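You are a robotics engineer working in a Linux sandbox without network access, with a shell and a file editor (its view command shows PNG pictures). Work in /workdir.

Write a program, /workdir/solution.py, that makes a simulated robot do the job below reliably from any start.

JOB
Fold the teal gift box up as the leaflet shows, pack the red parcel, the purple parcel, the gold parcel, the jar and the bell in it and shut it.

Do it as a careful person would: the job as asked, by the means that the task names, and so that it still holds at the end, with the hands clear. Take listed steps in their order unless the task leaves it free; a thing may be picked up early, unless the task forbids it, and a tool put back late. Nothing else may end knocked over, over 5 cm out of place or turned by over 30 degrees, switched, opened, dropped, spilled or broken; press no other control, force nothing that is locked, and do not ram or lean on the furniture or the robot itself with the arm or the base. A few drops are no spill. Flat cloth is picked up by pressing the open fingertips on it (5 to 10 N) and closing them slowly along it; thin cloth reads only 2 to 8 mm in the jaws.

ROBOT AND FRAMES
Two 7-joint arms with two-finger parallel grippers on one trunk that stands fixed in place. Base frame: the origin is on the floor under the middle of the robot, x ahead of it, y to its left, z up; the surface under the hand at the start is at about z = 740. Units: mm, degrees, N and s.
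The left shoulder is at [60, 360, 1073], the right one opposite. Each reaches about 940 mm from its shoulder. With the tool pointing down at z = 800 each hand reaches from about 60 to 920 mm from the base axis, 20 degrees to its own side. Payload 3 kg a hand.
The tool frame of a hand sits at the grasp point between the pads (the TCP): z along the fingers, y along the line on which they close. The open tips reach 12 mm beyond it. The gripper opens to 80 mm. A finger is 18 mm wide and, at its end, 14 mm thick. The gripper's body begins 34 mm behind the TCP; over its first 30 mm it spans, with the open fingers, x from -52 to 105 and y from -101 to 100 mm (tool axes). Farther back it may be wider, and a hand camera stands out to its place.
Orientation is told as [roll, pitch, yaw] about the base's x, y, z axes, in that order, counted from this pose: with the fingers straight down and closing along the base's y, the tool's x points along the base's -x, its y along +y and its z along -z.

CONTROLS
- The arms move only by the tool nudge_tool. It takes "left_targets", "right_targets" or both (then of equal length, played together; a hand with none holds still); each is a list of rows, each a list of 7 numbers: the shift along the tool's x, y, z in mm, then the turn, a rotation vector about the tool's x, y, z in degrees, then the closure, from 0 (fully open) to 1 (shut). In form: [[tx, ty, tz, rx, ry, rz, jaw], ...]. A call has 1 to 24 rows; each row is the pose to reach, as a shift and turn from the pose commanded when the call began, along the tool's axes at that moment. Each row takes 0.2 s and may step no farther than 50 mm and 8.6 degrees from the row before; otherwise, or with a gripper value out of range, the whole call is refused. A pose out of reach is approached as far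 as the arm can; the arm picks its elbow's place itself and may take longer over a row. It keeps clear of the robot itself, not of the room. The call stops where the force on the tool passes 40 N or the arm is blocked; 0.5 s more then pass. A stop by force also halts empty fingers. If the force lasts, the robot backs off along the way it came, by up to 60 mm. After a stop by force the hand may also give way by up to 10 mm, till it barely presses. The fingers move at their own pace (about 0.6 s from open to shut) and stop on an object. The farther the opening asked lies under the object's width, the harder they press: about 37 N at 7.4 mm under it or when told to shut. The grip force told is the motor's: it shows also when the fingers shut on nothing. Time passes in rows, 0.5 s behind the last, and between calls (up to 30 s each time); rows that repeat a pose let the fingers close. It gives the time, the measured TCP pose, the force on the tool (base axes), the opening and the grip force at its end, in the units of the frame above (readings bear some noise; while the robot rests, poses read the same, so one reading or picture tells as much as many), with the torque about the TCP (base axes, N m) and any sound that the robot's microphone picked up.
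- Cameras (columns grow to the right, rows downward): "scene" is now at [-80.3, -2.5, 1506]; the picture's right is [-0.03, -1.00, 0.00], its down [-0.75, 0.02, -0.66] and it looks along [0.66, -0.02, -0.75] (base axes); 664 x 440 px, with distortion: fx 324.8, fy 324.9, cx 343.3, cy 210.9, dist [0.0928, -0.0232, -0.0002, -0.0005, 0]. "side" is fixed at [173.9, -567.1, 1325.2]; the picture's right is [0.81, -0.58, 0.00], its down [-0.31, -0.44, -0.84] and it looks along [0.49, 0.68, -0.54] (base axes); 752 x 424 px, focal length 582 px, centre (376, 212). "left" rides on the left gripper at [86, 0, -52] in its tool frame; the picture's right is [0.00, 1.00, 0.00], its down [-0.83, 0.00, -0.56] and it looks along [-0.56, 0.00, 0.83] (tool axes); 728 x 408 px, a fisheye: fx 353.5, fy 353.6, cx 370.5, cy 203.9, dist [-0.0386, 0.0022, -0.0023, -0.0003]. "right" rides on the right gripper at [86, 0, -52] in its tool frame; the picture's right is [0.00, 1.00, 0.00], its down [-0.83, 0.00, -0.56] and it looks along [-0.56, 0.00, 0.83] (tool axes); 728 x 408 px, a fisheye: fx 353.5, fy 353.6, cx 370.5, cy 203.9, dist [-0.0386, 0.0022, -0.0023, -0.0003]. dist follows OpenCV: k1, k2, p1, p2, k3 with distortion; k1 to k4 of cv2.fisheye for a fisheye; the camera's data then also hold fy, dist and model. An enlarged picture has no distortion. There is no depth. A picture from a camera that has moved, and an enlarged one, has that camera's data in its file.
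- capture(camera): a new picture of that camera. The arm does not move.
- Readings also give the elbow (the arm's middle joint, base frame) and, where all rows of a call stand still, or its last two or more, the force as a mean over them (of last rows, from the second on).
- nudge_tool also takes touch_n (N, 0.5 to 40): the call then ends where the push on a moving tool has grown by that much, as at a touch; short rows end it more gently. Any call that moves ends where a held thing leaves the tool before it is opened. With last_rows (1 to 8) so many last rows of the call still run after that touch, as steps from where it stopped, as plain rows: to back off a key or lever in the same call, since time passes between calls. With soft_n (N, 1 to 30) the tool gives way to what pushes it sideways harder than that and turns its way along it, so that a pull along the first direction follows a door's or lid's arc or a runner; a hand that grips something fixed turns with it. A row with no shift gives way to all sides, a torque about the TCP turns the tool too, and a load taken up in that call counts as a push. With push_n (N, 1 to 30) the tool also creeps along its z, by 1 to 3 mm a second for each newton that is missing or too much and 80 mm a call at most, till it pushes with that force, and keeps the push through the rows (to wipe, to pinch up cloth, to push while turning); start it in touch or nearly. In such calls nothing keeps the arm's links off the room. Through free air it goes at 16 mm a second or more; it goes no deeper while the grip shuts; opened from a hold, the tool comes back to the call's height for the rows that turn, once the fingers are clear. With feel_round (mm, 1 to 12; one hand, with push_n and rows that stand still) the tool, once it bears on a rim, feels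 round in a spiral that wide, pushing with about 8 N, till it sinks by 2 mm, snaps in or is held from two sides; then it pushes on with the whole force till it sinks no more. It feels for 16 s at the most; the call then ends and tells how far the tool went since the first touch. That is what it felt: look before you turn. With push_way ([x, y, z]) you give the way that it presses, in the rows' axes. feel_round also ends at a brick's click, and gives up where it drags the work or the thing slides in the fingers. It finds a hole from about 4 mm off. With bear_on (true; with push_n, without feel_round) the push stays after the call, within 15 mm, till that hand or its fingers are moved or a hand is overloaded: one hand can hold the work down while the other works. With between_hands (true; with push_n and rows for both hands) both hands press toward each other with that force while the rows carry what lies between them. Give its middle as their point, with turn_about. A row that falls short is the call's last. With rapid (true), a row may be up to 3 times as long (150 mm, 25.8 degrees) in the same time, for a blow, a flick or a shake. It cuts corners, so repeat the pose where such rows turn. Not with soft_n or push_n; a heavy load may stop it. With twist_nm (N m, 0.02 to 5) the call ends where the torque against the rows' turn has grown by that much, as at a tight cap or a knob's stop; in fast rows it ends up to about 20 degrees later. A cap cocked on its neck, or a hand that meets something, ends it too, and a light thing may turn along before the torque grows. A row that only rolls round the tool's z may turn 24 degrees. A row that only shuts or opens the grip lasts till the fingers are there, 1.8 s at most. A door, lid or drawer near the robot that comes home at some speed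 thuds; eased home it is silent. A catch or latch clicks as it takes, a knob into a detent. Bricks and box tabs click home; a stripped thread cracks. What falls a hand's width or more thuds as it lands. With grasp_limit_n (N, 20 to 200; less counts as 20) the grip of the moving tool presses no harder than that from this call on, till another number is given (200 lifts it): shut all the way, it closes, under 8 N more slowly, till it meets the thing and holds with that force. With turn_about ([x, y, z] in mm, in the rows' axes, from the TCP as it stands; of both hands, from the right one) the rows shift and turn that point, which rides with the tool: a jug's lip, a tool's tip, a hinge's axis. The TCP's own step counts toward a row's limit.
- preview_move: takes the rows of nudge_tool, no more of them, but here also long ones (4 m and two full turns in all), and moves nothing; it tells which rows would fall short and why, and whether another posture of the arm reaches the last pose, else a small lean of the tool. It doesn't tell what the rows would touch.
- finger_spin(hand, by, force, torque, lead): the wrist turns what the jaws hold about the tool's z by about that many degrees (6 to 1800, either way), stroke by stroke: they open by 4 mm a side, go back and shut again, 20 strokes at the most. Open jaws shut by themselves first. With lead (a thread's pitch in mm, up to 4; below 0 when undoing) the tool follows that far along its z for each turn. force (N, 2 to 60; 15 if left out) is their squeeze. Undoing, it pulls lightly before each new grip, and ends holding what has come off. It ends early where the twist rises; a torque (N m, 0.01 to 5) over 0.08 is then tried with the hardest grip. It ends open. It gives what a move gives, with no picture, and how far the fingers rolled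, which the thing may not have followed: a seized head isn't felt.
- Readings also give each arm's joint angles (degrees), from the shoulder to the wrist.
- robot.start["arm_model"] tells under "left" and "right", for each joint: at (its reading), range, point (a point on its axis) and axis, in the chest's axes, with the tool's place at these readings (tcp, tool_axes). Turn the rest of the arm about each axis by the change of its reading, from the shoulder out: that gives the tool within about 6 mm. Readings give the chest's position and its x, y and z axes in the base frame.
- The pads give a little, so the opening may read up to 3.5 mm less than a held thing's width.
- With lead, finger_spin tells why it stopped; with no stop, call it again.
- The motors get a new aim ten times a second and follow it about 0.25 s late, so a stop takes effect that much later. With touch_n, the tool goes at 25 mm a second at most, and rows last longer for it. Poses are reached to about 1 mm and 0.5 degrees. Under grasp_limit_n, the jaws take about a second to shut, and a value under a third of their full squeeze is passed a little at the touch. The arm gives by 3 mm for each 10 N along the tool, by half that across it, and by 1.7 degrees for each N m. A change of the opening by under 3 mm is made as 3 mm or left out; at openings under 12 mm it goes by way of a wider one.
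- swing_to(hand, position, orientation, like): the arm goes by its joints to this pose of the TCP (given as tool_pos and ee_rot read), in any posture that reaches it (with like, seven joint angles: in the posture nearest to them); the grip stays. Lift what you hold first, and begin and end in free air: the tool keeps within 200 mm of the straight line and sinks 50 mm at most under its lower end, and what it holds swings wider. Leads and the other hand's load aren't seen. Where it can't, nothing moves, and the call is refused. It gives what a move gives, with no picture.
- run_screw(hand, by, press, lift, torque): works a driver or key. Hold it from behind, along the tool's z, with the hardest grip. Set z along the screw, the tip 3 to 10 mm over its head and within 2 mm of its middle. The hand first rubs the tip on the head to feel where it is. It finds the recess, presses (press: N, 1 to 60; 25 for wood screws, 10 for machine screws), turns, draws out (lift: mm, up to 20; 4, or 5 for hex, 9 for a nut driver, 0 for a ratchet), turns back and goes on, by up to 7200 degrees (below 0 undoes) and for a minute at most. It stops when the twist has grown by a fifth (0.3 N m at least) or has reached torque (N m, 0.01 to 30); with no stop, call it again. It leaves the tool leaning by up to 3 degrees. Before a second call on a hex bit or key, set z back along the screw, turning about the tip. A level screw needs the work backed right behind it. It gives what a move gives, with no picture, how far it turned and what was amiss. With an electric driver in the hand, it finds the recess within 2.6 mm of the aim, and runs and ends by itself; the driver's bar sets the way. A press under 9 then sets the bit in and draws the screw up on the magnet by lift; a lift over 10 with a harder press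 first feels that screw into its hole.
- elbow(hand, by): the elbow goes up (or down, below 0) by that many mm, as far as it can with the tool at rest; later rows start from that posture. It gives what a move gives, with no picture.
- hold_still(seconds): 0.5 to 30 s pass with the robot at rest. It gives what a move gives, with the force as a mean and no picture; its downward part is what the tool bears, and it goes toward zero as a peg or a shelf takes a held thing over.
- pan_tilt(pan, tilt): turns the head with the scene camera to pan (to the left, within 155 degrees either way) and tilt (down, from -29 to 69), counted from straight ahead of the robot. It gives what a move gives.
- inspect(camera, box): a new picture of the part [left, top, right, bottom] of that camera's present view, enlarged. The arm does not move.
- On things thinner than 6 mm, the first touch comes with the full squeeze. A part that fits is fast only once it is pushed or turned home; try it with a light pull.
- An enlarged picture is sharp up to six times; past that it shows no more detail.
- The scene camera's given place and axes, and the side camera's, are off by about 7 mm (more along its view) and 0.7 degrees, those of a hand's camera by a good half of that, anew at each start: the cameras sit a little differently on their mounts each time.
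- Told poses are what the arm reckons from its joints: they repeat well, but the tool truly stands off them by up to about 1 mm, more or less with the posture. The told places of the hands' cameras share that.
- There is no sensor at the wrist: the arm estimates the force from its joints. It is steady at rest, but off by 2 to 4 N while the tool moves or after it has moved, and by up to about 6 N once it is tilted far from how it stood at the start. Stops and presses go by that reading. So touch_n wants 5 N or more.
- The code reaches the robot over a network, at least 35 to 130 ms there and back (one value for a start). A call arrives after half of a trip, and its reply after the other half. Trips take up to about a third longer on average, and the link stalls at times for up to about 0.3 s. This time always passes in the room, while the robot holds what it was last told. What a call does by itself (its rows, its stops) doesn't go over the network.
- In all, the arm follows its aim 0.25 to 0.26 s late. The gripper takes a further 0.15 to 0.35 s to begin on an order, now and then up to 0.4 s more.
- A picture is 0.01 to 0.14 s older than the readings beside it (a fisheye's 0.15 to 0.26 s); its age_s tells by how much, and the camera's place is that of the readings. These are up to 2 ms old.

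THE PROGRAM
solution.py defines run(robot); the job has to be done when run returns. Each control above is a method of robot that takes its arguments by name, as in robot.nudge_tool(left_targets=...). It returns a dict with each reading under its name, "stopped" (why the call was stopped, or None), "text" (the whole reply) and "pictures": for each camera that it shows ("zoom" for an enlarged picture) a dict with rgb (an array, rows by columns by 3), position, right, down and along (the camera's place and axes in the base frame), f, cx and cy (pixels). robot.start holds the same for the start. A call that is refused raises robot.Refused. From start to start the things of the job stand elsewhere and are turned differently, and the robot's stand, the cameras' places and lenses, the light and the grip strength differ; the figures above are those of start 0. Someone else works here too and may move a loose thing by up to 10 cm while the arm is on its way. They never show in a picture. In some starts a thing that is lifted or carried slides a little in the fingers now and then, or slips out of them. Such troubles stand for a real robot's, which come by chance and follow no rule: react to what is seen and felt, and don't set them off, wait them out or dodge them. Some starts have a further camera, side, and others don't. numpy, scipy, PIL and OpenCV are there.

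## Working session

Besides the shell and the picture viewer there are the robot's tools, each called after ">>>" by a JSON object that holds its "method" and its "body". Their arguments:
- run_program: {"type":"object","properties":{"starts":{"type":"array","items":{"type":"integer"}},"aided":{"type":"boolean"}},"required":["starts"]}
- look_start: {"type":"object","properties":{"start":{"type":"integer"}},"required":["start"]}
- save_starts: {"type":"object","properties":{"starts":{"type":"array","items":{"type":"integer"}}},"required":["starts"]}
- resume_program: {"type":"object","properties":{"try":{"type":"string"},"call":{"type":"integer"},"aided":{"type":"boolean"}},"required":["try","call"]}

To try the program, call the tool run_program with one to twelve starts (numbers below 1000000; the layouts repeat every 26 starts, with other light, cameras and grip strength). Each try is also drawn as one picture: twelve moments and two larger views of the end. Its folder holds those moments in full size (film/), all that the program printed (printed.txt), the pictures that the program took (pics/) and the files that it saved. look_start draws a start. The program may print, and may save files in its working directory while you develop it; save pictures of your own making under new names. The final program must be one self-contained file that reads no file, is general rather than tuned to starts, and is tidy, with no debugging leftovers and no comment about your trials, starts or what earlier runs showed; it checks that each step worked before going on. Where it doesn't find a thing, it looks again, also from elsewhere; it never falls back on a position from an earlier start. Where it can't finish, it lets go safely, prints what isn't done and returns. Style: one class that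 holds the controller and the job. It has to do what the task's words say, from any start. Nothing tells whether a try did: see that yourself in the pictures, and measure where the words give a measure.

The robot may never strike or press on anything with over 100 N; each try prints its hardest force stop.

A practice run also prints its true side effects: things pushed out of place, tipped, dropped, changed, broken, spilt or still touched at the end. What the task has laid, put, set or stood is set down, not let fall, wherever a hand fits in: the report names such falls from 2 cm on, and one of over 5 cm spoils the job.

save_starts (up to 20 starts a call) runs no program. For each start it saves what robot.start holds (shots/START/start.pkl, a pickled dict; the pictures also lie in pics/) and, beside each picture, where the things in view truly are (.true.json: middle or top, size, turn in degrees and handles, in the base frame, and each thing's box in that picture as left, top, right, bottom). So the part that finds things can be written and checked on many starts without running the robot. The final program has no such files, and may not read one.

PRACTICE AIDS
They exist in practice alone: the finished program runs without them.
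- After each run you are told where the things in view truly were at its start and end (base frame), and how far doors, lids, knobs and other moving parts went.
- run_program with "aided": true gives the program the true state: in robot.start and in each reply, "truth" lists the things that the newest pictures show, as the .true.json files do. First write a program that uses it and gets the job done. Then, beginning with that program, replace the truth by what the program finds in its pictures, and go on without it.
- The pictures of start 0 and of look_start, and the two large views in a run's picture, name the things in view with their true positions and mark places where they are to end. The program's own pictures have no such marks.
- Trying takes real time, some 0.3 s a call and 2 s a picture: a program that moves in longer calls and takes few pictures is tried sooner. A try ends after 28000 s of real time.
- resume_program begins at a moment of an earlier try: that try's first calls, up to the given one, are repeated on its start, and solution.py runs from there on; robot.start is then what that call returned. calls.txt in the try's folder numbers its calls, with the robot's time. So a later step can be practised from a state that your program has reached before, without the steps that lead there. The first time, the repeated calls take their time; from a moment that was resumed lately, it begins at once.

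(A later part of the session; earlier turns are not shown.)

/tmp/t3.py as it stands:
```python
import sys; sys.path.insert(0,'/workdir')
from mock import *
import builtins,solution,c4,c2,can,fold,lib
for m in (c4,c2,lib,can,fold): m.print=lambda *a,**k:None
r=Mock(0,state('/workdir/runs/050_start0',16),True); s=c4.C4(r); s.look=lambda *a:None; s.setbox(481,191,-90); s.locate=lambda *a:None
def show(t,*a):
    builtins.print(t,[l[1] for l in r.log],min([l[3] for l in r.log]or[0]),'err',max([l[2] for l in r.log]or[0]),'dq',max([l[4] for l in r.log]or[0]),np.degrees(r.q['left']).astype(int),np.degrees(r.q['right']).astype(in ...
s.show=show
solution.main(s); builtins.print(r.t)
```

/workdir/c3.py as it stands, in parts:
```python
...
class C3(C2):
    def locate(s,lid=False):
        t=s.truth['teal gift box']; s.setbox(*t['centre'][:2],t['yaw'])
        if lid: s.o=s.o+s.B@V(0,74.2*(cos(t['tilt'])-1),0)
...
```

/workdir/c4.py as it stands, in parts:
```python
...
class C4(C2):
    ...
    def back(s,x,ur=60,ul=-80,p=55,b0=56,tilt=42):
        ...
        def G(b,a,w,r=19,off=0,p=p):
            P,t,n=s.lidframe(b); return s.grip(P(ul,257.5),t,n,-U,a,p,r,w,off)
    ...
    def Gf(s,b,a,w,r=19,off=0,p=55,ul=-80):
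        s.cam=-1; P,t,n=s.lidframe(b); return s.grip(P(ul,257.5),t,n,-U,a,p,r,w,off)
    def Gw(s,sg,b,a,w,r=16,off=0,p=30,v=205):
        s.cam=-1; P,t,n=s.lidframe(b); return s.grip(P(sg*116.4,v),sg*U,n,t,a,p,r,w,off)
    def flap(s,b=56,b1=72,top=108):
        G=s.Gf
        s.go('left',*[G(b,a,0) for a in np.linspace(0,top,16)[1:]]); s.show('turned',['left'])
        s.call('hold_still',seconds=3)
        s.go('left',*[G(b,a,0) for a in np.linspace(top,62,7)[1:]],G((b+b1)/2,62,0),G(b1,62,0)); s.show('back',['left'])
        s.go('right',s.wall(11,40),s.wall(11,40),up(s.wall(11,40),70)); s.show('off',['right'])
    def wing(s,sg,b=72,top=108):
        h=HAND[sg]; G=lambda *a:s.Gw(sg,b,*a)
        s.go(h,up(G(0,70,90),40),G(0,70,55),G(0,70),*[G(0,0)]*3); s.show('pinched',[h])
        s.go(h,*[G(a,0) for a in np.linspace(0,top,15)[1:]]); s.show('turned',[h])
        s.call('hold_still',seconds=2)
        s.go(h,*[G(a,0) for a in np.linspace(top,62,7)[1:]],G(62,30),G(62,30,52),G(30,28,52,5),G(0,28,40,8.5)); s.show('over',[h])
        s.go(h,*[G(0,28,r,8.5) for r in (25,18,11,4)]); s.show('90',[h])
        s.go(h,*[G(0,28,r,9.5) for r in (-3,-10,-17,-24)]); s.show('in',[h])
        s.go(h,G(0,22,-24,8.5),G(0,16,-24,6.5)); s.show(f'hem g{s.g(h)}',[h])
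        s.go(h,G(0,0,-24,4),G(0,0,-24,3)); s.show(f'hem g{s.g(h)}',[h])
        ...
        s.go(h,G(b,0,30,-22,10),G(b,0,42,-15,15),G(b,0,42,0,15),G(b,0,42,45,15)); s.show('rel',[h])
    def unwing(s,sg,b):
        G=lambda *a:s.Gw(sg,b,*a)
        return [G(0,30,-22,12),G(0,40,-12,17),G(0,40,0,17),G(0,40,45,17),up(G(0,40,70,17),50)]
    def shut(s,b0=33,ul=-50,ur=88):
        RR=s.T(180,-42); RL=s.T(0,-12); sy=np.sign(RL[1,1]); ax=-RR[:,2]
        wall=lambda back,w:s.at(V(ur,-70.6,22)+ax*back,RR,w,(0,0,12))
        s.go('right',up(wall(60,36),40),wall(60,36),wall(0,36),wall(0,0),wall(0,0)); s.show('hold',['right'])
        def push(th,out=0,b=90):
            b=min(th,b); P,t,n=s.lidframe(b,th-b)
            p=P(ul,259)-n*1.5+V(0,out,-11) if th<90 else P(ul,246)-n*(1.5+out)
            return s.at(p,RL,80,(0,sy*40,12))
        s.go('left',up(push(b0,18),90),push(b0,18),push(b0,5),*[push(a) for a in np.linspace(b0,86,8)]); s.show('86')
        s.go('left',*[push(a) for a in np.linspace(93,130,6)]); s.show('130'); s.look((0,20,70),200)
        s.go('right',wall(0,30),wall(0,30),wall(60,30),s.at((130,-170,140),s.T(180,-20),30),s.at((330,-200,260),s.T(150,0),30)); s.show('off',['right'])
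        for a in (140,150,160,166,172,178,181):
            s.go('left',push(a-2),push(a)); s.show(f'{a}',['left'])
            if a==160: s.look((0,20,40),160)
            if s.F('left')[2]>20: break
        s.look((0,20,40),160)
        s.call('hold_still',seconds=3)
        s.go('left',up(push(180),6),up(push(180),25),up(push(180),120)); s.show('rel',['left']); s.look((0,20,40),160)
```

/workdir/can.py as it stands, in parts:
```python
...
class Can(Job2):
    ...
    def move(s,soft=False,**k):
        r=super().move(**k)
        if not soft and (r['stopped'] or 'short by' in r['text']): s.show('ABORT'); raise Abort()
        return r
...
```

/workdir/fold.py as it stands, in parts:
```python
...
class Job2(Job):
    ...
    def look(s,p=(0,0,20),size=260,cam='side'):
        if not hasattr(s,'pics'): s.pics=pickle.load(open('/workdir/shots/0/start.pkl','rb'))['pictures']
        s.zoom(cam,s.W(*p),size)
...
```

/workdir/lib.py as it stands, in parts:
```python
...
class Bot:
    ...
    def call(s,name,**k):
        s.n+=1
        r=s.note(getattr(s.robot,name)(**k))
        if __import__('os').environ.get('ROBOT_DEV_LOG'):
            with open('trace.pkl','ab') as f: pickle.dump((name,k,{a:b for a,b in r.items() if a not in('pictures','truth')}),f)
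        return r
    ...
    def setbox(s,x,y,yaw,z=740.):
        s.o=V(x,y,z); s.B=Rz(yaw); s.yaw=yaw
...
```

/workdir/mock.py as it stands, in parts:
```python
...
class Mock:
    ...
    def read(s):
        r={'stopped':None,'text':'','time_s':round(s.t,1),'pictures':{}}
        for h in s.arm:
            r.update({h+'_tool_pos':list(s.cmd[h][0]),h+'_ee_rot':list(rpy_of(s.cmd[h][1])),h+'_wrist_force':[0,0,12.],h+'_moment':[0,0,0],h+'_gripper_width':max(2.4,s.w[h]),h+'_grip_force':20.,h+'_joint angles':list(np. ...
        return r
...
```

View /workdir/view/m.png

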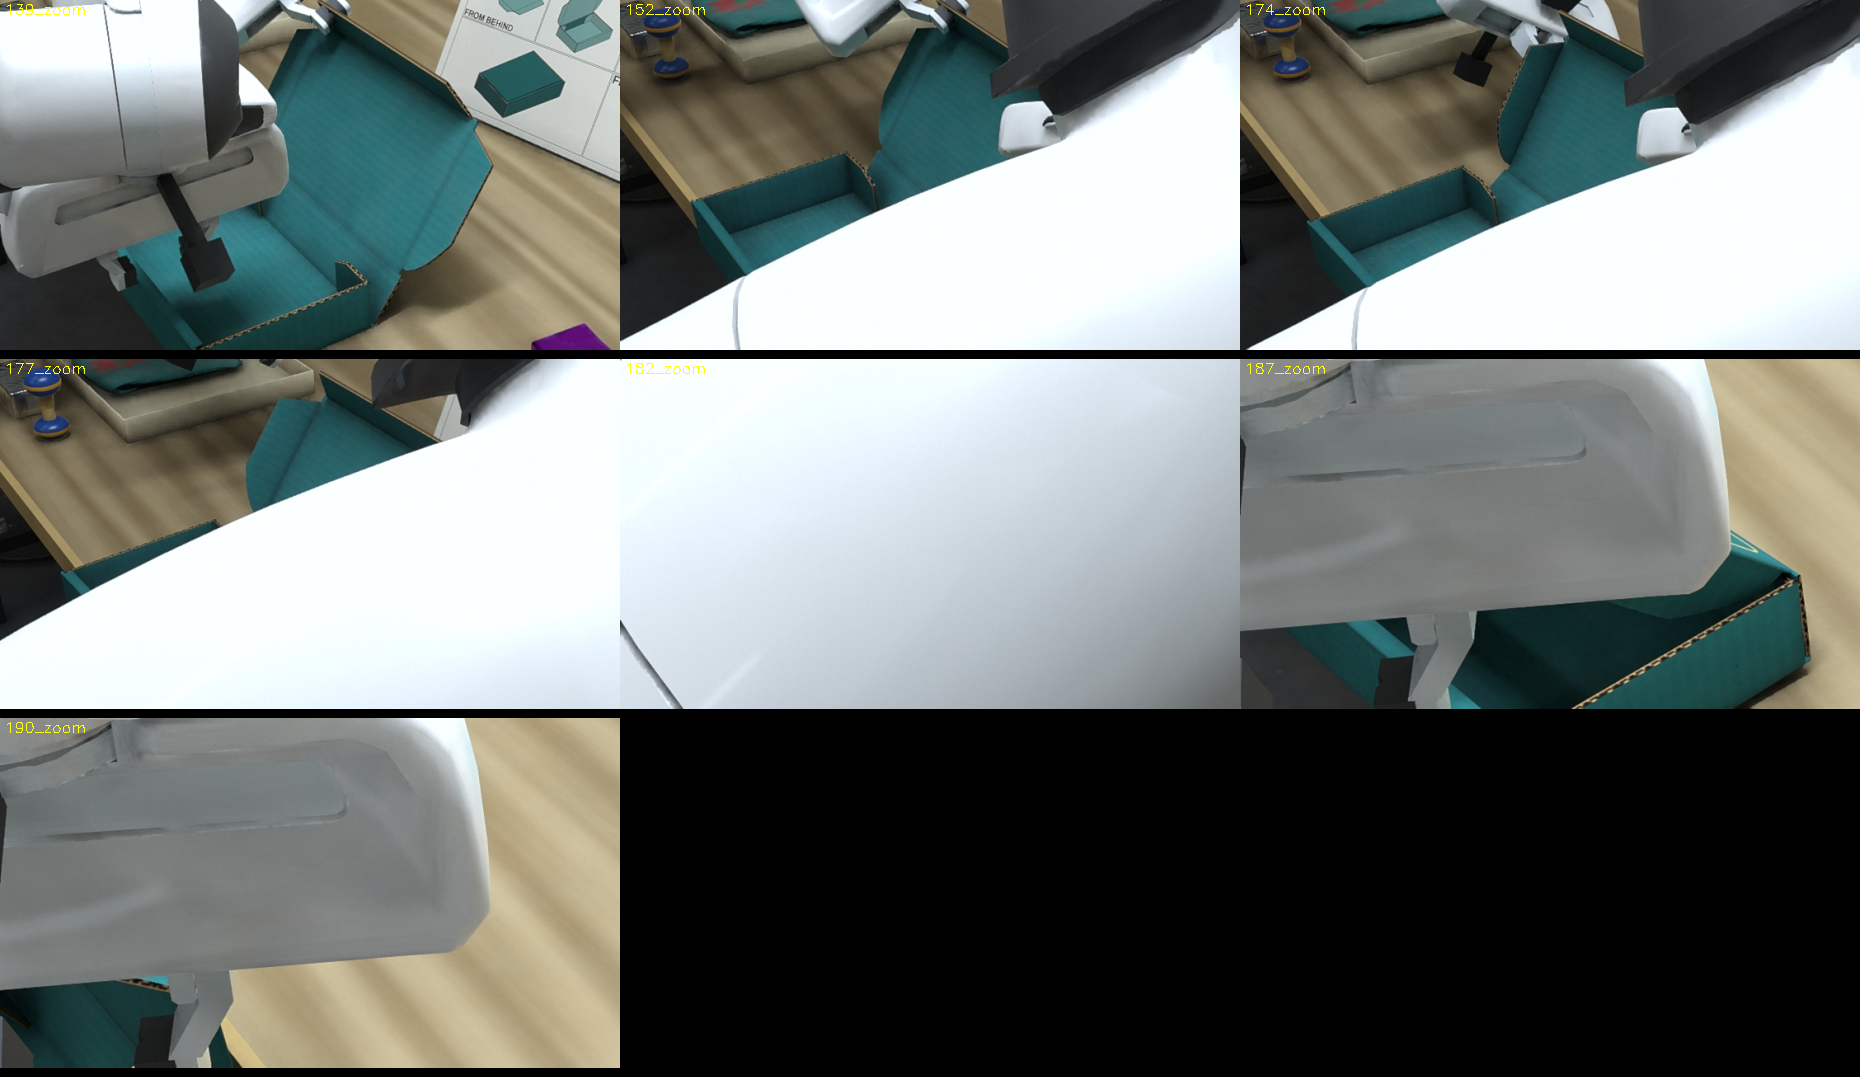

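```bash
cd /workdir
python - <<'E'
s=open('/workdir/c4.py').read()
a=s.index("        s.go(h,*[G(a,0) for a in np.linspace(top,62,7)[1:]],G(62,30)"); b=s.index("    def unwing(")
s=s[:a]+'''        s.go(h,*[G(a,0) for a in np.linspace(top,62,7)[1:]],G(62,30),G(62,30,52),G(30,38,52,0),G(0,38,40,0)); s.show('over',[h])
        s.hem(h,G,w)
    def hem(s,h,G,w):
        s.go(h,*[G(0,38,r,0) for r in (25,18,11,4,-2)]); s.show('90',[h])
        s.go(h,G(0,25,-2,2),G(0,25,-2,6),G(0,25,-3,10),*[G(0,25,r,10) for r in (-9,-16,-23)]); s.show('in',[h])
        s.go(h,G(0,w,-23,9),G(0,w,-23,max(w/2-1.5,4)),G(0,w,-23,max(w/2-1.5,1.5))); s.show(f'hem g{s.g(h)}',[h])
    def hemflap(s,b=62,ul=-10):
        h='left'; G=lambda a,w,r=19,off=0,p=35,ul=ul:s.Gf(b,a,w,r,off,p,ul)
        s.go(h,G(62,30,19,0,55,-80),G(62,30,52,0,55,-80),G(33,38,56,0,45,-50),G(0,38,42,0)); s.show('over',[h])
        s.hem(h,G,0)
        s.call('hold_still',seconds=4)
        s.go(h,G(0,30,-22,10),G(0,42,-15,15),G(0,42,0,15),G(0,42,45,15)); s.show('rel',[h])
'''+s[b:]
s=s.replace("def wing(s,sg,b=72,top=108):","def wing(s,sg,b=72,w=0,top=108):")
s=s.replace("""wall(0,0),wall(0,0)); s.show('hold',['right'])
""","""wall(0,0),wall(0,0)); s.show('hold',['right'])
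        s.setbox(525,s.o[1],-90); s.go('right',up(wall(0,0),3),wall(0,0),step=10)
""")
s=s.replace("up(push(180),6),up(push(180),25),up(push(180),120)); s.show('rel',['left']); s.look((0,20,40),160)","up(push(180),6),up(push(180),12)); s.show('rel',['left']); s.look((0,20,40),160)\n        s.go('left',up(push(180),25),up(push(180),40),step=4); s.show('rel',['left']); s.look((0,20,40),160)")
s=s.replace("s.at((330,-200,260),s.T(150,0),30)","s.at((150,-300,300),s.T(150,0),30)")
open('/workdir/c4.py','w').write(s)
E
cat > solution.py <<'E'
import sys,os; sys.path.insert(0,'/workdir'); os.environ['ROBOT_DEV_LOG']='1'
from c4 import *
def run(robot):
    try: main(C4(robot))
    except Abort: pass
def main(s):
    s.locate(); b=59
    s.back(460,b0=b); s.flap(b,b)
    s.go('right',s.at((220,0,180),s.T(150,-20),70))
    s.wing(1,b)
    s.hemflap(b)
    s.go('left',s.at((-230,150,260),s.T(60,0),70))
    s.wing(-1,b,14); s.call('hold_still',seconds=5); s.look((0,100,80),300)
    s.go('left',*s.unwing(-1,b)); s.show('rel')
    s.go('right',s.Gw(1,48,0,0,-23,1.5),*s.unwing(1,48)); s.show('rel'); s.locate()
    s.move(left=[s.at((-150,200,260),s.T(0,-15),80)],right=[s.at((220,-70,150),s.T(180,-40),36)])
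    s.shut()
E
python /tmp/t3.py | cut -c1-50 | awk 'NR>9' | head -32 | paste - - 
```

```text
pinched [173, 210] (28, 'rj4') err 0 dq 15 [-32  1	turned [85, 54] (25, 'rj6') err 0 dq 13 [-32  18  
over [61, 234] (26, 'rj6') err 0 dq 18 [-32  18  2	90 [192] (37, 'rj2') err 0 dq 2 [-32  18  29 129  
in [171] (37, 'rj2') err 0 dq 1 [-32  18  29 129  	hem g20.0 [171] (36, 'rj2') err 0 dq 1 [-32  18  2
over [122] (23, 'lj7') err 0 dq 13 [-14  36  22  9	90 [102] (24, 'lj7') err 0 dq 3 [-14  35  22  98  
in [90] (26, 'lj7') err 0 dq 1 [-15  33  22 103  2	hem g20.0 [89] (27, 'lj7') err 0 dq 1 [-15  35  22
rel [90] (23, 'lj7') err 0 dq 4 [-15  33  22  94  	pinched [133, 224] (30, 'lj7') err 0 dq 9 [ -46   
turned [102, 81] (0, 'lj6') err 0 dq 11 [ 10  27  	over [86, 248] (4, 'lj6') err 0 dq 15 [-62  57  54
90 [206] (41, 'lj2') err 0 dq 2 [-60  57  55 108  	in [185] (41, 'lj2') err 0 dq 1 [-61  56  56 112  
hem g20.0 [185] (42, 'lj2') err 0 dq 1 [-60  57  5	rel [186] (43, 'lj2') err 0 dq 3 [-69  51  58 107 
rel [280] (32, 'rj2') err 0 dq 6 [-69  51  58 107 	hold [363, 314] (11, 'rj6') err 0 dq 10 [-57  25  
86 [298, 155] (13, 'rj6') err 0 dq 7 [-56  19  66 	130 [122] (22, 'lj4') err 0 dq 6 [-84  11  94 151 
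off [112] (23, 'rj6') err 0 dq 21 [-84  11  94 151	140 [117] (19, 'lj4') err 0 dq 3 [-81  11  92 154 
150 [109] (17, 'lj4') err 0 dq 6 [-73  11  84 156 	160 [108] (16, 'lj4') err 0 dq 10 [-61  12  71 158
166 [110] (15, 'lj4') err 0 dq 5 [-53  14  63 158 	172 [114] (15, 'lj4') err 0 dq 5 [-46  15  55 158 
178 [120] (15, 'lj4') err 0 dq 5 [-40  17  48 158 	181 [124] (16, 'lj4') err 0 dq 2 [-37  18  45 158 
rel [119] (15, 'lj4') err 0 dq 4 [-44  16  52 158 	rel [105] (14, 'lj4') err 0 dq 3 [-62  12  72 159 
```

```bash
cd /workdir && sed -i "s/    s.go('left',s.at((-230,150,260),s.T(60,0),70))/    b=53; s.move(left=[s.at((-230,150,260),s.T(60,0),70)],right=[s.Gw(1,b,0,0,-23,1.5)])/" solution.py && python /tmp/t3.py | cut -c1-50 | awk 'NR>20' | head -3
```

```text
pinched [133, 224] (30, 'lj7') err 0 dq 9 [-44  50
turned [102, 81] (31, 'lj6') err 0 dq 15 [ 70  31 
over [86] (31, 'lj4') err 0 dq 16 [-52  55  44  98
```

>>> {"method": "resume_program", "body": {"try": "050_start0", "call": 91, "aided": true}}

```text
start 0: the program ran to its end; ended at 335 s after 43 calls; force stops 1, the hardest at 44 N; side effects: none; picture: runs/054_start0/film.png
truly, at the start (base frame, mm): teal gift box middle [568.0, 123.0, 741.0], turned 4.0 degrees; red parcel middle [501.0, -100.0, 757.0], turned 152.0 degrees; teal gift box inside top [568.0, 125.0, 743.0], turned 4.0 degrees; purple parcel middle [614.0, -102.0, 757.0], turned -93.0 degrees; gold parcel middle [708.0, -207.0, 757.0], turned -125.0 degrees; jar middle [551.0, -200.0, 756.0], turned 7.0 degrees; bell middle [725.0, -69.0, 757.0], turned 180.0 degrees; teal gift box right back ear middle [705.0, 229.0, 741.0], turned to 0.0 degrees (shut 90.0, open 0.0); red saddle middle [598.0, -345.0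, 760.0], turned -5.0 degrees; teal gift box back wall middle [561.0, 220.0, 741.0], turned to -0.0 degrees (shut 90.0, open 0.0); teal gift box right lid wing middle [688.0, 323.0, 741.0], turned to 0.0 degrees (shut 90.0, open 0.0); teal gift box lid middle [555.0, 311.0, 741.0], turned to 0.0 degrees (shut 90.0, open 0.0); teal gift box right side middle [712.0, 133.0, 741.0], turned to 0.0 degrees (shut 90.0, open 0.0); wooden elephant middle [714.0, -452.0, 791.0], turned -86.0 degrees; red wheel with axle middle [598.0, -470.0, 768.0], turned -69.0 degrees; yellow seat middle [503.0, -345.0, 751.0], turned 3.0 degrees
truly, at the end (base frame, mm): teal gift box middle [456.0, 206.0, 742.0], turned -95.0 degrees; red parcel middle [500.0, -101.0, 757.0], turned 153.0 degrees; teal gift box inside top [458.0, 206.0, 743.0], turned -95.0 degrees; purple parcel middle [618.0, -100.0, 757.0], turned -97.0 degrees; gold parcel middle [708.0, -207.0, 757.0], turned -125.0 degrees; jar middle [551.0, -200.0, 756.0], turned 7.0 degrees; bell middle [725.0, -69.0, 757.0], turned 180.0 degrees; teal gift box right front ear middle [378.0, 119.0, 763.0], turned to 89.6 degrees (shut 90.0, open 0.0); teal gift box right side middle [447.0, 85.0, 764.0], turned to 91.5 degrees (shut 90.0, open 0.0); teal gift box wall top middle [385.0, 211.0, 787.0], turned to 85.7 degrees (shut 90.0, open 0.0); teal gift box inner wall middle [389.0, 211.0, 765.0], turned to 93.3 degrees (shut 90.0, open 0.0); teal gift box front wall middle [382.0, 212.0, 764.0], turned to 89.4 degrees (shut 90.0, open 0.0); teal gift box right back ear middle [520.0, 105.0, 763.0], turned to 88.5 degrees (shut 90.0, open 0.0); teal gift box left lid wing middle [623.0, 309.0, 825.0], turned to 94.0 degrees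 (shut 90.0, open 0.0); teal gift box lid flap middle [665.0, 189.0, 866.0], turned to 91.0 degrees (shut 90.0, open 0.0); teal gift box back wall middle [548.0, 198.0, 755.0], turned to 37.2 degrees (shut 90.0, open 0.0)
truly, parts that move: teal gift box right back ear turns from 90 (shut) to 0 (open) degrees: 0 at the start, 0 to 89.2 on the way, 88.5 at the end; teal gift box back wall turns from 90 (shut) to 0 (open) degrees: -0 at the start, -1.4 to 55.4 on the way, 37.2 at the end; teal gift box right lid wing turns from 90 (shut) to 0 (open) degrees: 0 at the start, -0.2 to 172 on the way, 103.6 at the end; teal gift box lid turns from 90 (shut) to 0 (open) degrees: 0 at the start, 0 to 13.3 on the way, 0.5 at the end; teal gift box right side turns from 90 (shut) to 0 (open) degrees: 0 at the start, 0 to 91.5 on the way, 91.5 at the end; teal gift box front wall turns from 90 (shut) to 0 (open) degrees: 89.4 at the start, 89.3 to 90 on the way, 89.4 at the end; teal gift box inner wall turns from 90 (shut) to 0 (open) degrees: 93 at the start, 93 to 94.1 on the way, 93.3 at the end; teal gift box wall top turns from 90 (shut) to 0 (open) degrees: 86.1 at the start, 85.7 to 86.6 on the way, 85.7 at the end
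```

```bash
cd /workdir && ./q 260 | sed 's/ j\[[^]]*\]//g; s/box\[//' | tail -n +13; ./m 1 '*zoom' 3 620 '1:'
```

```text
#16 turned: r [108.6 122.4 132.1] F[ 2.6 1.6 -0.7] w2.5 || RLW=107.4 BW=55.4 457, 192, 742] y-90.0 t0
#19 over: r [167.4 144.5 118.4] F[-2.4 2.4 -3.2] w37.5 || RLW=59.0 LF=63.3 BW=53.7 455, 190, 743] y-90.0 t1
#20 90: r [127.1 144.7 119.2] F[ 4.1 1.8 -1.4] w37.8 || RLW=100.7 LF=62.4 BW=55.1 458, 193, 742] y-90.0 t0
#21 in: r [105.7 136.4 123.8] F[ 4.2 3.1 -1.4] w24.9 || RLW=138.9 456, 195, 743] y-90.0 t1
#22 hem g36.9: r [105.2 142.6 119.6] F[ 4.5 1.4 -1.3] w5.0 || RLW=172.0 455, 196, 742] y-91.0 t0
#23 over: l [-16.6 195. 202.9] F[ 0.7 -0.2 -0.2] w37.5 || LF=59.7 BW=54.4 458, 199, 742] y-92.0 t0
#24 90: l [-17.1 173.4 167.8] F[-0.1 0.8 6.3] w38.1 || LF=103.5 L=5.5 BW=51.8 457, 200, 743] y-93.0 t1
#25 in: l [-17.4 154.8 156. ] F[0.5 4.3 8.6] w25.2 || LF=135.7 L=6.2 454, 198, 743] y-91.0 t1
#26 hem g35.6: l [-16.6 160.5 151.1] F[0.2 0.7 8.2] w11.8 || LF=156.9 L=9.5 BW=49.1 453, 196, 743] y-91.0 t1
#28 rel: l [-16.5 183.6 213.2] F[ 0.5 -0.5 -0.5] w41.7 || LF=92.1 L=5.9 BW=52.7 457, 197, 743] y-92.0 t1
#30 pinched: l [-142.8 156.7 110.6] F[-2.5 1.4 1.9] w2.5 || L=3.0 BW=49.1 457, 198, 743] y-91.0 t1
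#32 turned: l [-110.7 135.6 125.6] F[-4.7 2.2 -1.6] w2.5 || LLW=107.4 L=1.7 LF=91.1 455, 193, 744] y-90.0 t1
#34 over: l [-166. 155.8 110.9] F[-0.8 0. 0.9] w37.5 || LLW=59.0 L=3.2 459, 199, 743] y-92.0 t1
#35 90: l [-125.9 156.1 110.8] F[-4.1 -1. 1.6] w37.8 || LLW=110.8 L=5.0 BW=46.6 458, 199, 744] y-93.0 t1
#36 in: l [-105.7 149. 116.4] F[-2. 0.6 -0.6] w25.5 || LLW=142.2 L=2.4 BW=49.7 458, 196, 742] y-91.0 t0
#37 hem g3.3: l [-104.7 152. 113.6] F[-4.3 -0.5 -0.3] w14.3 || LLW=159.8 458, 197, 742] y-91.0 t1
#40 rel: l [-196. 142.9 171.1] F[ 0.9 -0.1 1.6] w40.3 | r [104.4 154.8 112.4] F[-0.2 3.6 -2.1] w4.8 || LLW=94.1 459, 200, 742] y-92.0 t0
#41 rel: l [-196.7 143.6 170.8] F[ 0.3 1. -0.2] w40.3 | r [197.7 152.2 164.9] F[-2. 0.3 -3.3] w39.8 || RLW=103.6 RBE=88.5 L=0.5 BW=40.1 454, 199, 741] y-95.0 t0
 stopped: stopped in row 7 (right hand): the force on the tool passed its limit at 44 N (the readings are from after the stop)
#43 ABORT: l [-148.9 200.2 260.4] F[-0.2 0.7 0.6] w80.1 | r [112.1 -68.9 60.4] F[-1.7 0.7 0.8] w8.4 || RS=91.5 BW=37.2 456, 206, 741] y-95.0 t0
/workdir/runs/054_start0 1
```

```bash
cd /workdir && python - <<'E'
s=open('/workdir/c4.py').read()
s=s.replace("def Gw(s,sg,b,a,w,r=16,off=0,p=30,v=205):","def Gw(s,sg,b,a,w,r=16,off=0,p=30):\n        v=188 if sg>0 else 200")
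s=s.replace("ul=-50,ur=88","ul=-50,ur=80").replace("RR=s.T(180,-42)","RR=s.T(180,-38)").replace("V(ur,-70.6,22)+ax*back","V(ur,-70.6,29)+UP*back")
s=s.replace("s.go('right',up(wall(60,36),40),wall(60,36),wall(0,36)","s.go('right',wall(70,36),wall(25,36),wall(0,36)").replace("wall(0,30),wall(0,30),wall(60,30),s.at((130,-170,140)","wall(0,30),wall(0,30),wall(25,30),s.at((130,-110,75),RR,30),s.at((150,-170,140)")
s=s.replace("def shut(s,b0=33","def shut(s,b0=38")
open('/workdir/c4.py','w').write(s)
E
python /tmp/t3.py | cut -c1-50 | awk 'NR>9' | head -26 | paste - - 
```

```text
pinched [173, 211] (28, 'rj4') err 0 dq 15 [-32  1	turned [86, 61] (22, 'rj6') err 0 dq 14 [-32  18  
over [68, 235] (22, 'rj6') err 0 dq 18 [-32  18  2	90 [194] (36, 'rj2') err 0 dq 2 [-32  18  29 129  
in [173] (36, 'rj2') err 0 dq 1 [-32  18  29 129  	hem g20.0 [173] (35, 'rj2') err 0 dq 1 [-32  18  2
over [127] (23, 'lj7') err 0 dq 13 [-14  36  22  9	90 [113] (24, 'lj7') err 0 dq 3 [-14  35  22  98  
in [100] (26, 'lj7') err 0 dq 1 [-15  33  22 103  	hem g20.0 [99] (27, 'lj7') err 0 dq 1 [-15  35  22
rel [100] (23, 'lj7') err 0 dq 4 [-15  33  22  94 	pinched [138, 224] (30, 'lj7') err 0 dq 9 [-44  50
turned [105, 85] (31, 'lj6') err 0 dq 15 [ 71  32 	over [89] (30, 'lj6') err 0 dq 16 [-52  54  43  99
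90 [206] (44, 'lj2') err 0 dq 2 [-50  54  44 102  	in [185] (45, 'lj2') err 0 dq 1 [-50  52  46 106  
hem g20.0 [185] (46, 'lj2') err 0 dq 1 [-50  53  4	rel [186] (47, 'lj2') err 0 dq 3 [-58  47  45 101 
rel [282] (31, 'rj2') err 0 dq 5 [-58  47  45 101 	hold [365, 283] (16, 'rj6') err 0 dq 11 [-47  19  
86 [289, 138] (17, 'rj6') err 0 dq 5 [-46  14  56 	130 [84] (24, 'lj4') err 0 dq 6 [-52  -2  67 150  
off [72] (23, 'rj6') err 0 dq 16 [-52  -2  67 150 	140 [115] (21, 'lj4') err 0 dq 3 [ -52   -1   67  
150 [105] (18, 'lj4') err 0 dq 4 [-52   2  68 155 	160 [101] (16, 'lj4') err 0 dq 8 [-49   7  63 157 
```

>>> {"method": "resume_program", "body": {"try": "050_start0", "call": 91, "aided": true}}

```text
start 0: the program ran to its end; ended at 322 s after 37 calls; force stops 0; side effects: wish box lid is still touched; wish box right dust is still touched; wish box left dust is still touched; picture: runs/055_start0/film.png
truly, at the start (base frame, mm): teal gift box middle [568.0, 123.0, 741.0], turned 4.0 degrees; red parcel middle [501.0, -100.0, 757.0], turned 152.0 degrees; teal gift box inside top [568.0, 125.0, 743.0], turned 4.0 degrees; purple parcel middle [614.0, -102.0, 757.0], turned -93.0 degrees; gold parcel middle [708.0, -207.0, 757.0], turned -125.0 degrees; jar middle [551.0, -200.0, 756.0], turned 7.0 degrees; bell middle [725.0, -69.0, 757.0], turned 180.0 degrees; teal gift box right back ear middle [705.0, 229.0, 741.0], turned to 0.0 degrees (shut 90.0, open 0.0); red saddle middle [598.0, -345.0, 760.0], turned -5.0 degrees; teal gift box back wall middle [561.0, 220.0, 741.0], turned to -0.0 degrees (shut 90.0, open 0.0); teal gift box right lid wing middle [688.0, 323.0, 741.0], turned to 0.0 degrees (shut 90.0, open 0.0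); teal gift box lid middle [555.0, 311.0, 741.0], turned to 0.0 degrees (shut 90.0, open 0.0); teal gift box right side middle [712.0, 133.0, 741.0], turned to 0.0 degrees (shut 90.0, open 0.0); wooden elephant middle [714.0, -452.0, 791.0], turned -86.0 degrees; red wheel with axle middle [598.0, -470.0, 768.0], turned -69.0 degrees; yellow seat middle [503.0, -345.0, 751.0], turned 3.0 degrees
truly, at the end (base frame, mm): teal gift box middle [458.0, 198.0, 743.0], turned -91.0 degrees; red parcel middle [500.0, -101.0, 757.0], turned 153.0 degrees; teal gift box inside top [459.0, 198.0, 744.0], turned -91.0 degrees; purple parcel middle [618.0, -100.0, 757.0], turned -97.0 degrees; gold parcel middle [708.0, -207.0, 757.0], turned -125.0 degrees; jar middle [551.0, -200.0, 756.0], turned 7.0 degrees; bell middle [725.0, -69.0, 757.0], turned 180.0 degrees; teal gift box right lid wing middle [600.0, 94.0, 836.0], turned to 172.0 degrees (shut 90.0, open 0.0); teal gift box left lid wing middle [602.0, 295.0, 839.0], turned to 160.8 degrees (shut 90.0, open 0.0); teal gift box lid middle [602.0, 194.0, 833.0], turned to 1.9 degrees (shut 90.0, open 0.0); teal gift box right back ear middle [527.0, 100.0, 765.0], turned to 88.6 degrees (shut 90.0, open 0.0); teal gift box lid flap middle [629.0, 193.0, 898.0], turned to 92.2 degrees (shut 90.0, open 0.0); teal gift box left back ear middle [531.0, 293.0, 767.0], turned to 88.5 degrees (shut 90.0, open 0.0); teal gift box back wall middle [546.0, 196.0, 761.0], turned to 50.5 degrees (shut 90.0, open 0.0); teal gift box right side middle [455.0, 76.0, 764.0], turned to 89.0 degrees (shut 90.0, open 0.0); teal gift box left side middle [460.0, 320.0, 766.0], turned to 89.0 degrees (shut 90.0, open 0.0)
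truly, parts that move: teal gift box right back ear turns from 90 (shut) to 0 (open) degrees: 0 at the start, 0 to 89.2 on the way, 88.6 at the end; teal gift box back wall turns from 90 (shut) to 0 (open) degrees: -0 at the start, -1.4 to 55.3 on the way, 50.5 at the end; teal gift box right lid wing turns from 90 (shut) to 0 (open) degrees: 0 at the start, 0 to 172 on the way, 172 at the end; teal gift box lid turns from 90 (shut) to 0 (open) degrees: 0 at the start, 0 to 13.2 on the way, 1.9 at the end; teal gift box right side turns from 90 (shut) to 0 (open) degrees: 0 at the start, 0 to 89.1 on the way, 89 at the end; teal gift box front wall turns from 90 (shut) to 0 (open) degrees: 89.4 at the start, 89.3 to 90 on the way, 89.3 at the end; teal gift box inner wall turns from 90 (shut) to 0 (open) degrees: 93 at the start, 93 to 94.1 on the way, 93.3 at the end; teal gift box wall top turns from 90 (shut) to 0 (open) degrees: 86.1 at the start, 85.8 to 86.6 on the way, 85.8 at the end
```

```bash
cd /workdir && ./q 260 | sed 's/ j\[[^]]*\]//g; s/box\[//' | tail -n +18; ./m 1 '*zoom' 3 620 '1:'
```

```text
#23 over: l [-16.5 195.2 203. ] F[ 1.2 -0.3 0.7] w37.5 || LF=59.4 460, 200, 742] y-93.0 t0
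#24 90: l [-17.4 173. 167.8] F[-1.6 1.5 5.7] w37.8 || LF=105.2 L=5.0 BW=52.3 458, 201, 743] y-94.0 t1
#25 in: l [-17.2 155.5 156.1] F[-0.3 3.8 8.2] w25.2 || LF=135.5 455, 198, 742] y-91.0 t0
#26 hem g36.6: l [-16.9 160.9 151.2] F[-0.7 0.6 7.2] w11.5 || LF=156.9 L=9.1 BW=49.5 454, 196, 743] y-91.0 t1
#28 rel: l [-16.7 183.2 213.1] F[-0.8 0. 0.1] w42.3 || LF=92.3 L=5.0 BW=53.7 458, 198, 742] y-92.0 t0
#30 pinched: l [-142.5 153.6 106.3] F[-2.4 1.1 0.9] w2.5 || L=2.9 BW=49.3 457, 198, 743] y-91.0 t1
#32 turned: l [-110.7 132.8 120.6] F[-5.4 1.1 -0.6] w2.5 || LLW=107.4 L=1.7 456, 193, 744] y-90.0 t1
#34 over: l [-166.3 153.5 106.8] F[-0.4 -0.3 0.8] w37.5 || LLW=59.0 L=2.9 459, 200, 742] y-92.0 t0
#35 90: l [-125.2 152.9 106.6] F[-3.5 -1.1 -0.4] w37.8 || LLW=111.3 L=4.7 BW=47.0 459, 200, 743] y-93.0 t1
#36 in: l [-106.3 145.9 112.6] F[-5.9 0.1 -0.6] w25.2 || LLW=142.3 L=2.2 BW=50.1 458, 197, 742] y-91.0 t0
 stopped: stopped in row 3 (left hand): the held thing left the tool
#37 ABORT: l [-103.8 149.3 110.1] F[-3.2 0.7 -1.2] w14.0 | r [104.9 144.3 99. ] F[-0.3 2.7 -1.6] w5.0 || LLW=160.8 LBE=88.5 458, 198, 743] y-91.0 t0Traceback (most recent call last):
  File "/workdir/./m", line 14, in <module>
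    cv2.imwrite('/workdir/view/m.png',np.vstack([np.hstack(ims[i:i+cols]) for i in range(0,len(ims),cols)])); print(d,len(fs))
                                      ~~~~~~~~~^^^^^^^^^^^^^^^^^^^^^^^^^^^^^^^^^^^^^^^^^^^^^^^^^^^^^^^^^^^^
    return _nx.concatenate(arrs, 0, dtype=dtype, casting=casting)
           ~~~~~~~~~~~~~~~^^^^^^^^^^^^^^^^^^^^^^^^^^^^^^^^^^^^^^^
ValueError: need at least one array to concatenate
```

View /workdir/view/m.png

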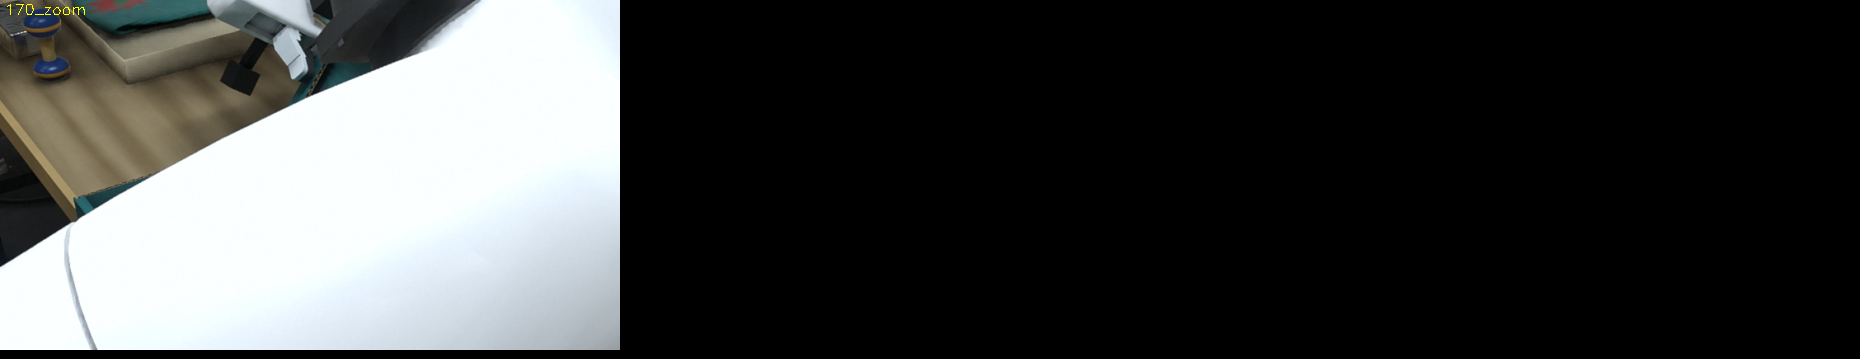

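```bash
cd /workdir
python - <<'E'
s=open('/workdir/c4.py').read()
s=s.replace("v=188 if sg>0 else 200","v=200")
s=s.replace("""        s.go(h,up(G(0,70,90),40),G(0,70,55),G(0,70),*[G(0,0)]*3); s.show('pinched',[h])
""","""        s.go(h,up(G(0,70,90),40),G(0,70,55),G(0,70),*[G(0,0)]*3); s.show('pinched',[h])
        if sg>0: s.hemflap(b)
""")
s=s.replace("def hemflap(s,b=62,ul=-10)","def hemflap(s,b=62,ul=-55)").replace("45,-50),G(0,38,42,0)","45,-65),G(0,38,42,0)")
s=s.replace("""        s.call('hold_still',seconds=4)
        s.go(h,G(0,30,-22,10),G(0,42,-15,15),G(0,42,0,15),G(0,42,45,15)); s.show('rel',[h])
""","""        s.unflap=[G(0,30,-22,10),G(0,42,-15,15),G(0,42,0,15),G(0,42,45,15)]
""")
s=s.replace("G(0,w,-23,max(w/2-1.5,1.5))); s.show","G(0,w,-23,max(w/2-1.5,1.5)),soft=True); s.show")
open('/workdir/c4.py','w').write(s)
s=open('/workdir/solution.py').read()
s=s.replace("s.hemflap(b)","s.go('left',*s.unflap); s.show('rel')").replace("s.wing(-1,b,14)","s.wing(-1,b,0)")
open('/workdir/solution.py','w').write(s)
E
python /tmp/t3.py | cut -c1-50 | awk 'NR>9' | head -22 | paste - - 
```

```text
pinched [173, 210] (28, 'rj4') err 0 dq 15 [-32  1	over [198] (26, 'lj7') err 0 dq 12 [-17  35  20  9
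90 [176] (27, 'lj7') err 0 dq 3 [-17  35  20  98  	in [167] (29, 'lj7') err 0 dq 1 [-18  33  20 103  
hem g20.0 [167] (30, 'lj7') err 0 dq 1 [-17  35  2	turned [57, 32] (24, 'rj6') err 0 dq 13 [-17  35  
over [39, 190] (25, 'rj6') err 0 dq 18 [-17  35  2	90 [150] (37, 'rj2') err 0 dq 2 [-17  35  20 101  
in [131] (37, 'rj2') err 0 dq 1 [-17  35  20 101  	hem g20.0 [131] (36, 'rj2') err 0 dq 1 [-17  35  2
rel [132] (26, 'lj7') err 0 dq 4 [-18  33  21  94 	pinched [175, 224] (33, 'lj7') err 0 dq 9 [-44  50
turned [102, 81] (31, 'lj6') err 0 dq 15 [ 71  32 	over [86] (30, 'lj6') err 0 dq 16 [-52  54  43  99
90 [206] (44, 'lj2') err 0 dq 2 [-50  54  45 102  	in [185] (45, 'lj2') err 0 dq 1 [-50  52  46 106  
hem g20.0 [185] (45, 'lj2') err 0 dq 1 [-49  54  4	rel [186] (47, 'lj2') err 0 dq 3 [-58  47  46 101 
rel [280] (31, 'rj2') err 0 dq 5 [-58  47  46 101 	hold [364, 283] (16, 'rj6') err 0 dq 11 [-47  19  
86 [286, 135] (17, 'rj6') err 0 dq 5 [-46  14  56 	130 [81] (24, 'lj4') err 0 dq 6 [-53  -2  67 150  
```

>>> {"method": "resume_program", "body": {"try": "050_start0", "call": 91, "aided": true}}

```text
start 0: the program ran to its end; ended at 330 s after 41 calls; force stops 0; side effects: wish box lid is still touched; wish box right dust is still touched; picture: runs/056_start0/film.png
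truly, at the start (base frame, mm): teal gift box middle [568.0, 123.0, 741.0], turned 4.0 degrees; red parcel middle [501.0, -100.0, 757.0], turned 152.0 degrees; teal gift box inside top [568.0, 125.0, 743.0], turned 4.0 degrees; purple parcel middle [614.0, -102.0, 757.0], turned -93.0 degrees; gold parcel middle [708.0, -207.0, 757.0], turned -125.0 degrees; jar middle [551.0, -200.0, 756.0], turned 7.0 degrees; bell middle [725.0, -69.0, 757.0], turned 180.0 degrees; teal gift box right back ear middle [705.0, 229.0, 741.0], turned to 0.0 degrees (shut 90.0, open 0.0); red saddle middle [598.0, -345.0, 760.0], turned -5.0 degrees; teal gift box back wall middle [561.0, 220.0, 741.0], turned to -0.0 degrees (shut 90.0, open 0.0); teal gift box right lid wing middle [688.0, 323.0, 741.0], turned to 0.0 degrees (shut 90.0, open 0.0); teal gift box lid middle [555.0, 311.0, 741.0], turned to 0.0 degrees (shut 90.0, open 0.0); teal gift box right side middle [712.0, 133.0, 741.0], turned to 0.0 degrees (shut 90.0, open 0.0); wooden elephant middle [714.0, -452.0, 791.0], turned -86.0 degrees; red wheel with axle middle [598.0, -470.0, 768.0], turned -69.0 degrees; yellow seat middle [503.0, -345.0, 751.0], turned 3.0 degrees
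truly, at the end (base frame, mm): teal gift box middle [348.0, 66.0, 695.0], turned -98.0 degrees; red parcel middle [500.0, -101.0, 757.0], turned 153.0 degrees; teal gift box inside top [348.0, 65.0, 697.0], turned -98.0 degrees; purple parcel middle [618.0, -100.0, 757.0], turned -97.0 degrees; gold parcel middle [708.0, -207.0, 757.0], turned -125.0 degrees; jar middle [551.0, -200.0, 756.0], turned 7.0 degrees; bell middle [725.0, -69.0, 757.0], turned 180.0 degrees; teal gift box right lid wing middle [365.0, -58.0, 861.0], turned to 117.0 degrees (shut 90.0, open 0.0); teal gift box lid flap middle [376.0, 47.0, 929.0], turned to 103.9 degrees (shut 90.0, open 0.0); teal gift box lid middle [395.0, 48.0, 865.0], turned to 0.2 degrees (shut 90.0, open 0.0); teal gift box right back ear middle [363.0, -38.0, 758.0], turned to 88.5 degrees (shut 90.0, open 0.0); teal gift box back wall middle [395.0, 54.0, 774.0], turned to 40.3 degrees (shut 90.0, open 0.0); teal gift box right side middle [315.0, -53.0, 702.0], turned to 89.0 degrees (shut 90.0, open 0.0); teal gift box left lid wing middle [398.0, 176.0, 876.0], turned to 51.9 degrees (shut 90.0, open 0.0); teal gift box left back ear middle [390.0, 153.0, 770.0], turned to 88.0 degrees (shut 90.0, open 0.0); wish box leaflet middle [924.0, 187.0, 873.0], turned -78.0 degrees
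truly, parts that move: teal gift box right back ear turns from 90 (shut) to 0 (open) degrees: 0 at the start, 0 to 89.2 on the way, 88.5 at the end; teal gift box back wall turns from 90 (shut) to 0 (open) degrees: -0 at the start, -1.4 to 54.9 on the way, 40.3 at the end; teal gift box right lid wing turns from 90 (shut) to 0 (open) degrees: 0 at the start, -0.9 to 151.2 on the way, 117 at the end; teal gift box lid turns from 90 (shut) to 0 (open) degrees: 0 at the start, 0 to 13.1 on the way, 0.2 at the end; teal gift box right side turns from 90 (shut) to 0 (open) degrees: 0 at the start, 0 to 89 on the way, 89 at the end; teal gift box front wall turns from 90 (shut) to 0 (open) degrees: 89.4 at the start, 89.3 to 89.8 on the way, 89.3 at the end; teal gift box inner wall turns from 90 (shut) to 0 (open) degrees: 93 at the start, 93 to 94.1 on the way, 93.3 at the end; teal gift box wall top turns from 90 (shut) to 0 (open) degrees: 86.1 at the start, 85.7 to 86.6 on the way, 85.7 at the end
```

```bash
cd /workdir && ./q 260 | sed 's/ j\[[^]]*\]//g; s/box\[//' | tail -n +12; ./m 1 '*zoom' 3 620
```

```text
#14 pinched: r [142.8 142. 115. ] F[ 0.2 2.7 -3. ] w2.5 || LF=62.4 LBE=89.2 BW=54.2 456, 191, 743] y-90.0 t1
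#15 over: l [-61.7 195. 202.6] F[ 0.4 -0.2 2.8] w37.5 || LF=59.5 457, 190, 743] y-90.0 t1
#16 90: l [-61.9 173.3 167.7] F[1. 1.2 5.1] w37.8 || RLW=-0.9 LF=103.3 L=5.4 BW=52.8 456, 190, 744] y-91.0 t1
#17 in: l [-61.4 153.6 154. ] F[ 0.1 -0.4 5.5] w25.2 || RLW=-0.1 LF=138.0 L=6.9 BW=51.0 452, 188, 744] y-90.0 t1
#18 hem g36.7: l [-61.2 160.1 150.1] F[-0.1 0.4 5.3] w4.8 || LF=172.0 L=7.9 453, 187, 743] y-89.0 t1
#20 turned: r [108.2 120.4 127.8] F[ 1.6 -1.1 -3. ] w2.8 || RLW=107.9 452, 188, 743] y-89.0 t1
#23 over: r [167.1 141.2 115.4] F[-0.7 3.7 -0.3] w37.5 || RLW=59.3 L=9.7 BW=50.1 455, 189, 741] y-89.0 t0
#24 90: r [126.6 142.7 115.9] F[ 3.7 0.9 -1.8] w37.8 || RLW=103.2 455, 190, 741] y-89.0 t0
#25 in: r [105.6 134.6 120.4] F[ 4.5 2. -1.3] w24.9 || RLW=138.0 453, 193, 741] y-90.0 t0
#26 hem g37.3: r [104.7 139.6 117.5] F[ 4.6 -1.2 2.4] w15.1 || RLW=151.0 L=10.6 BW=49.0 454, 194, 741] y-90.0 t0
#27 rel: l [-62. 184. 213.6] F[ 0.5 -0.7 -0.8] w41.7 | r [104.1 141.1 116.4] F[-1. 2.2 2.5] w13.7 || L=5.7 BW=51.4 LBE=88.5 466, 212, 741] y-96.0 t0
#29 pinched: l [-143.2 154.1 106.3] F[-1.5 3. 1.9] w2.5 || RBE=88.5 BW=45.3 458, 212, 749] y-93.0 t4
#31 turned: l [-112.8 132.7 119.2] F[-11.1 -0.5 -4.9] w3.1 || LLW=105.6 L=0.8 BW=46.1 455, 201, 751] y-91.0 t4
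#33 over: l [-166.5 153.4 106.8] F[-0.4 0.4 1.1] w37.8 || LLW=57.9 L=2.5 BW=47.6 465, 215, 741] y-96.0 t0
#34 90: l [-131.5 154.9 107.1] F[-13.2 3.3 -1.7] w38.4 || 466, 208, 742] y-96.0 t0
#35 in: l [-123.1 150.6 112.1] F[-34.5 4.1 -2. ] w29.4 || LLW=56.0 L=3.4 BW=46.9 463, 195, 746] y-93.0 t2
#36 hem g36.0: l [-122.5 156.5 107.4] F[-33.6 3.5 -1.7] w29.1 || LLW=57.0 467, 196, 743] y-94.0 t1
#39 rel: l [-196.8 140.3 167.1] F[-0.7 0.4 -0.6] w39.5 | r [104.3 152.6 108.2] F[-1. 2.9 -4.1] w12.6 || LLW=51.9 465, 214, 741] y-96.0 t0
#40 rel: l [-196.3 140.5 166.7] F[-0.7 -0.6 0.7] w39.5 | r [196.7 149.5 161.7] F[-1.7 3. -3.2] w40.0 || RLW=94.3 L=0.2 LF=104.0 BW=42.9 481, 134, 762] y-103.0 t9
 stopped: stopped in row 8 (right hand): the held thing left the tool
#41 ABORT: l [-149.1 200.1 260.1] F[-0.3 1. 0.2] w79.5 | r [220.5 -70.1 150.4] F[-0.3 3.3 -1.8] w36.1 || RLW=117.0 BW=40.3 349, 66, 695] y-98.0 t50
/workdir/runs/056_start0 2
```

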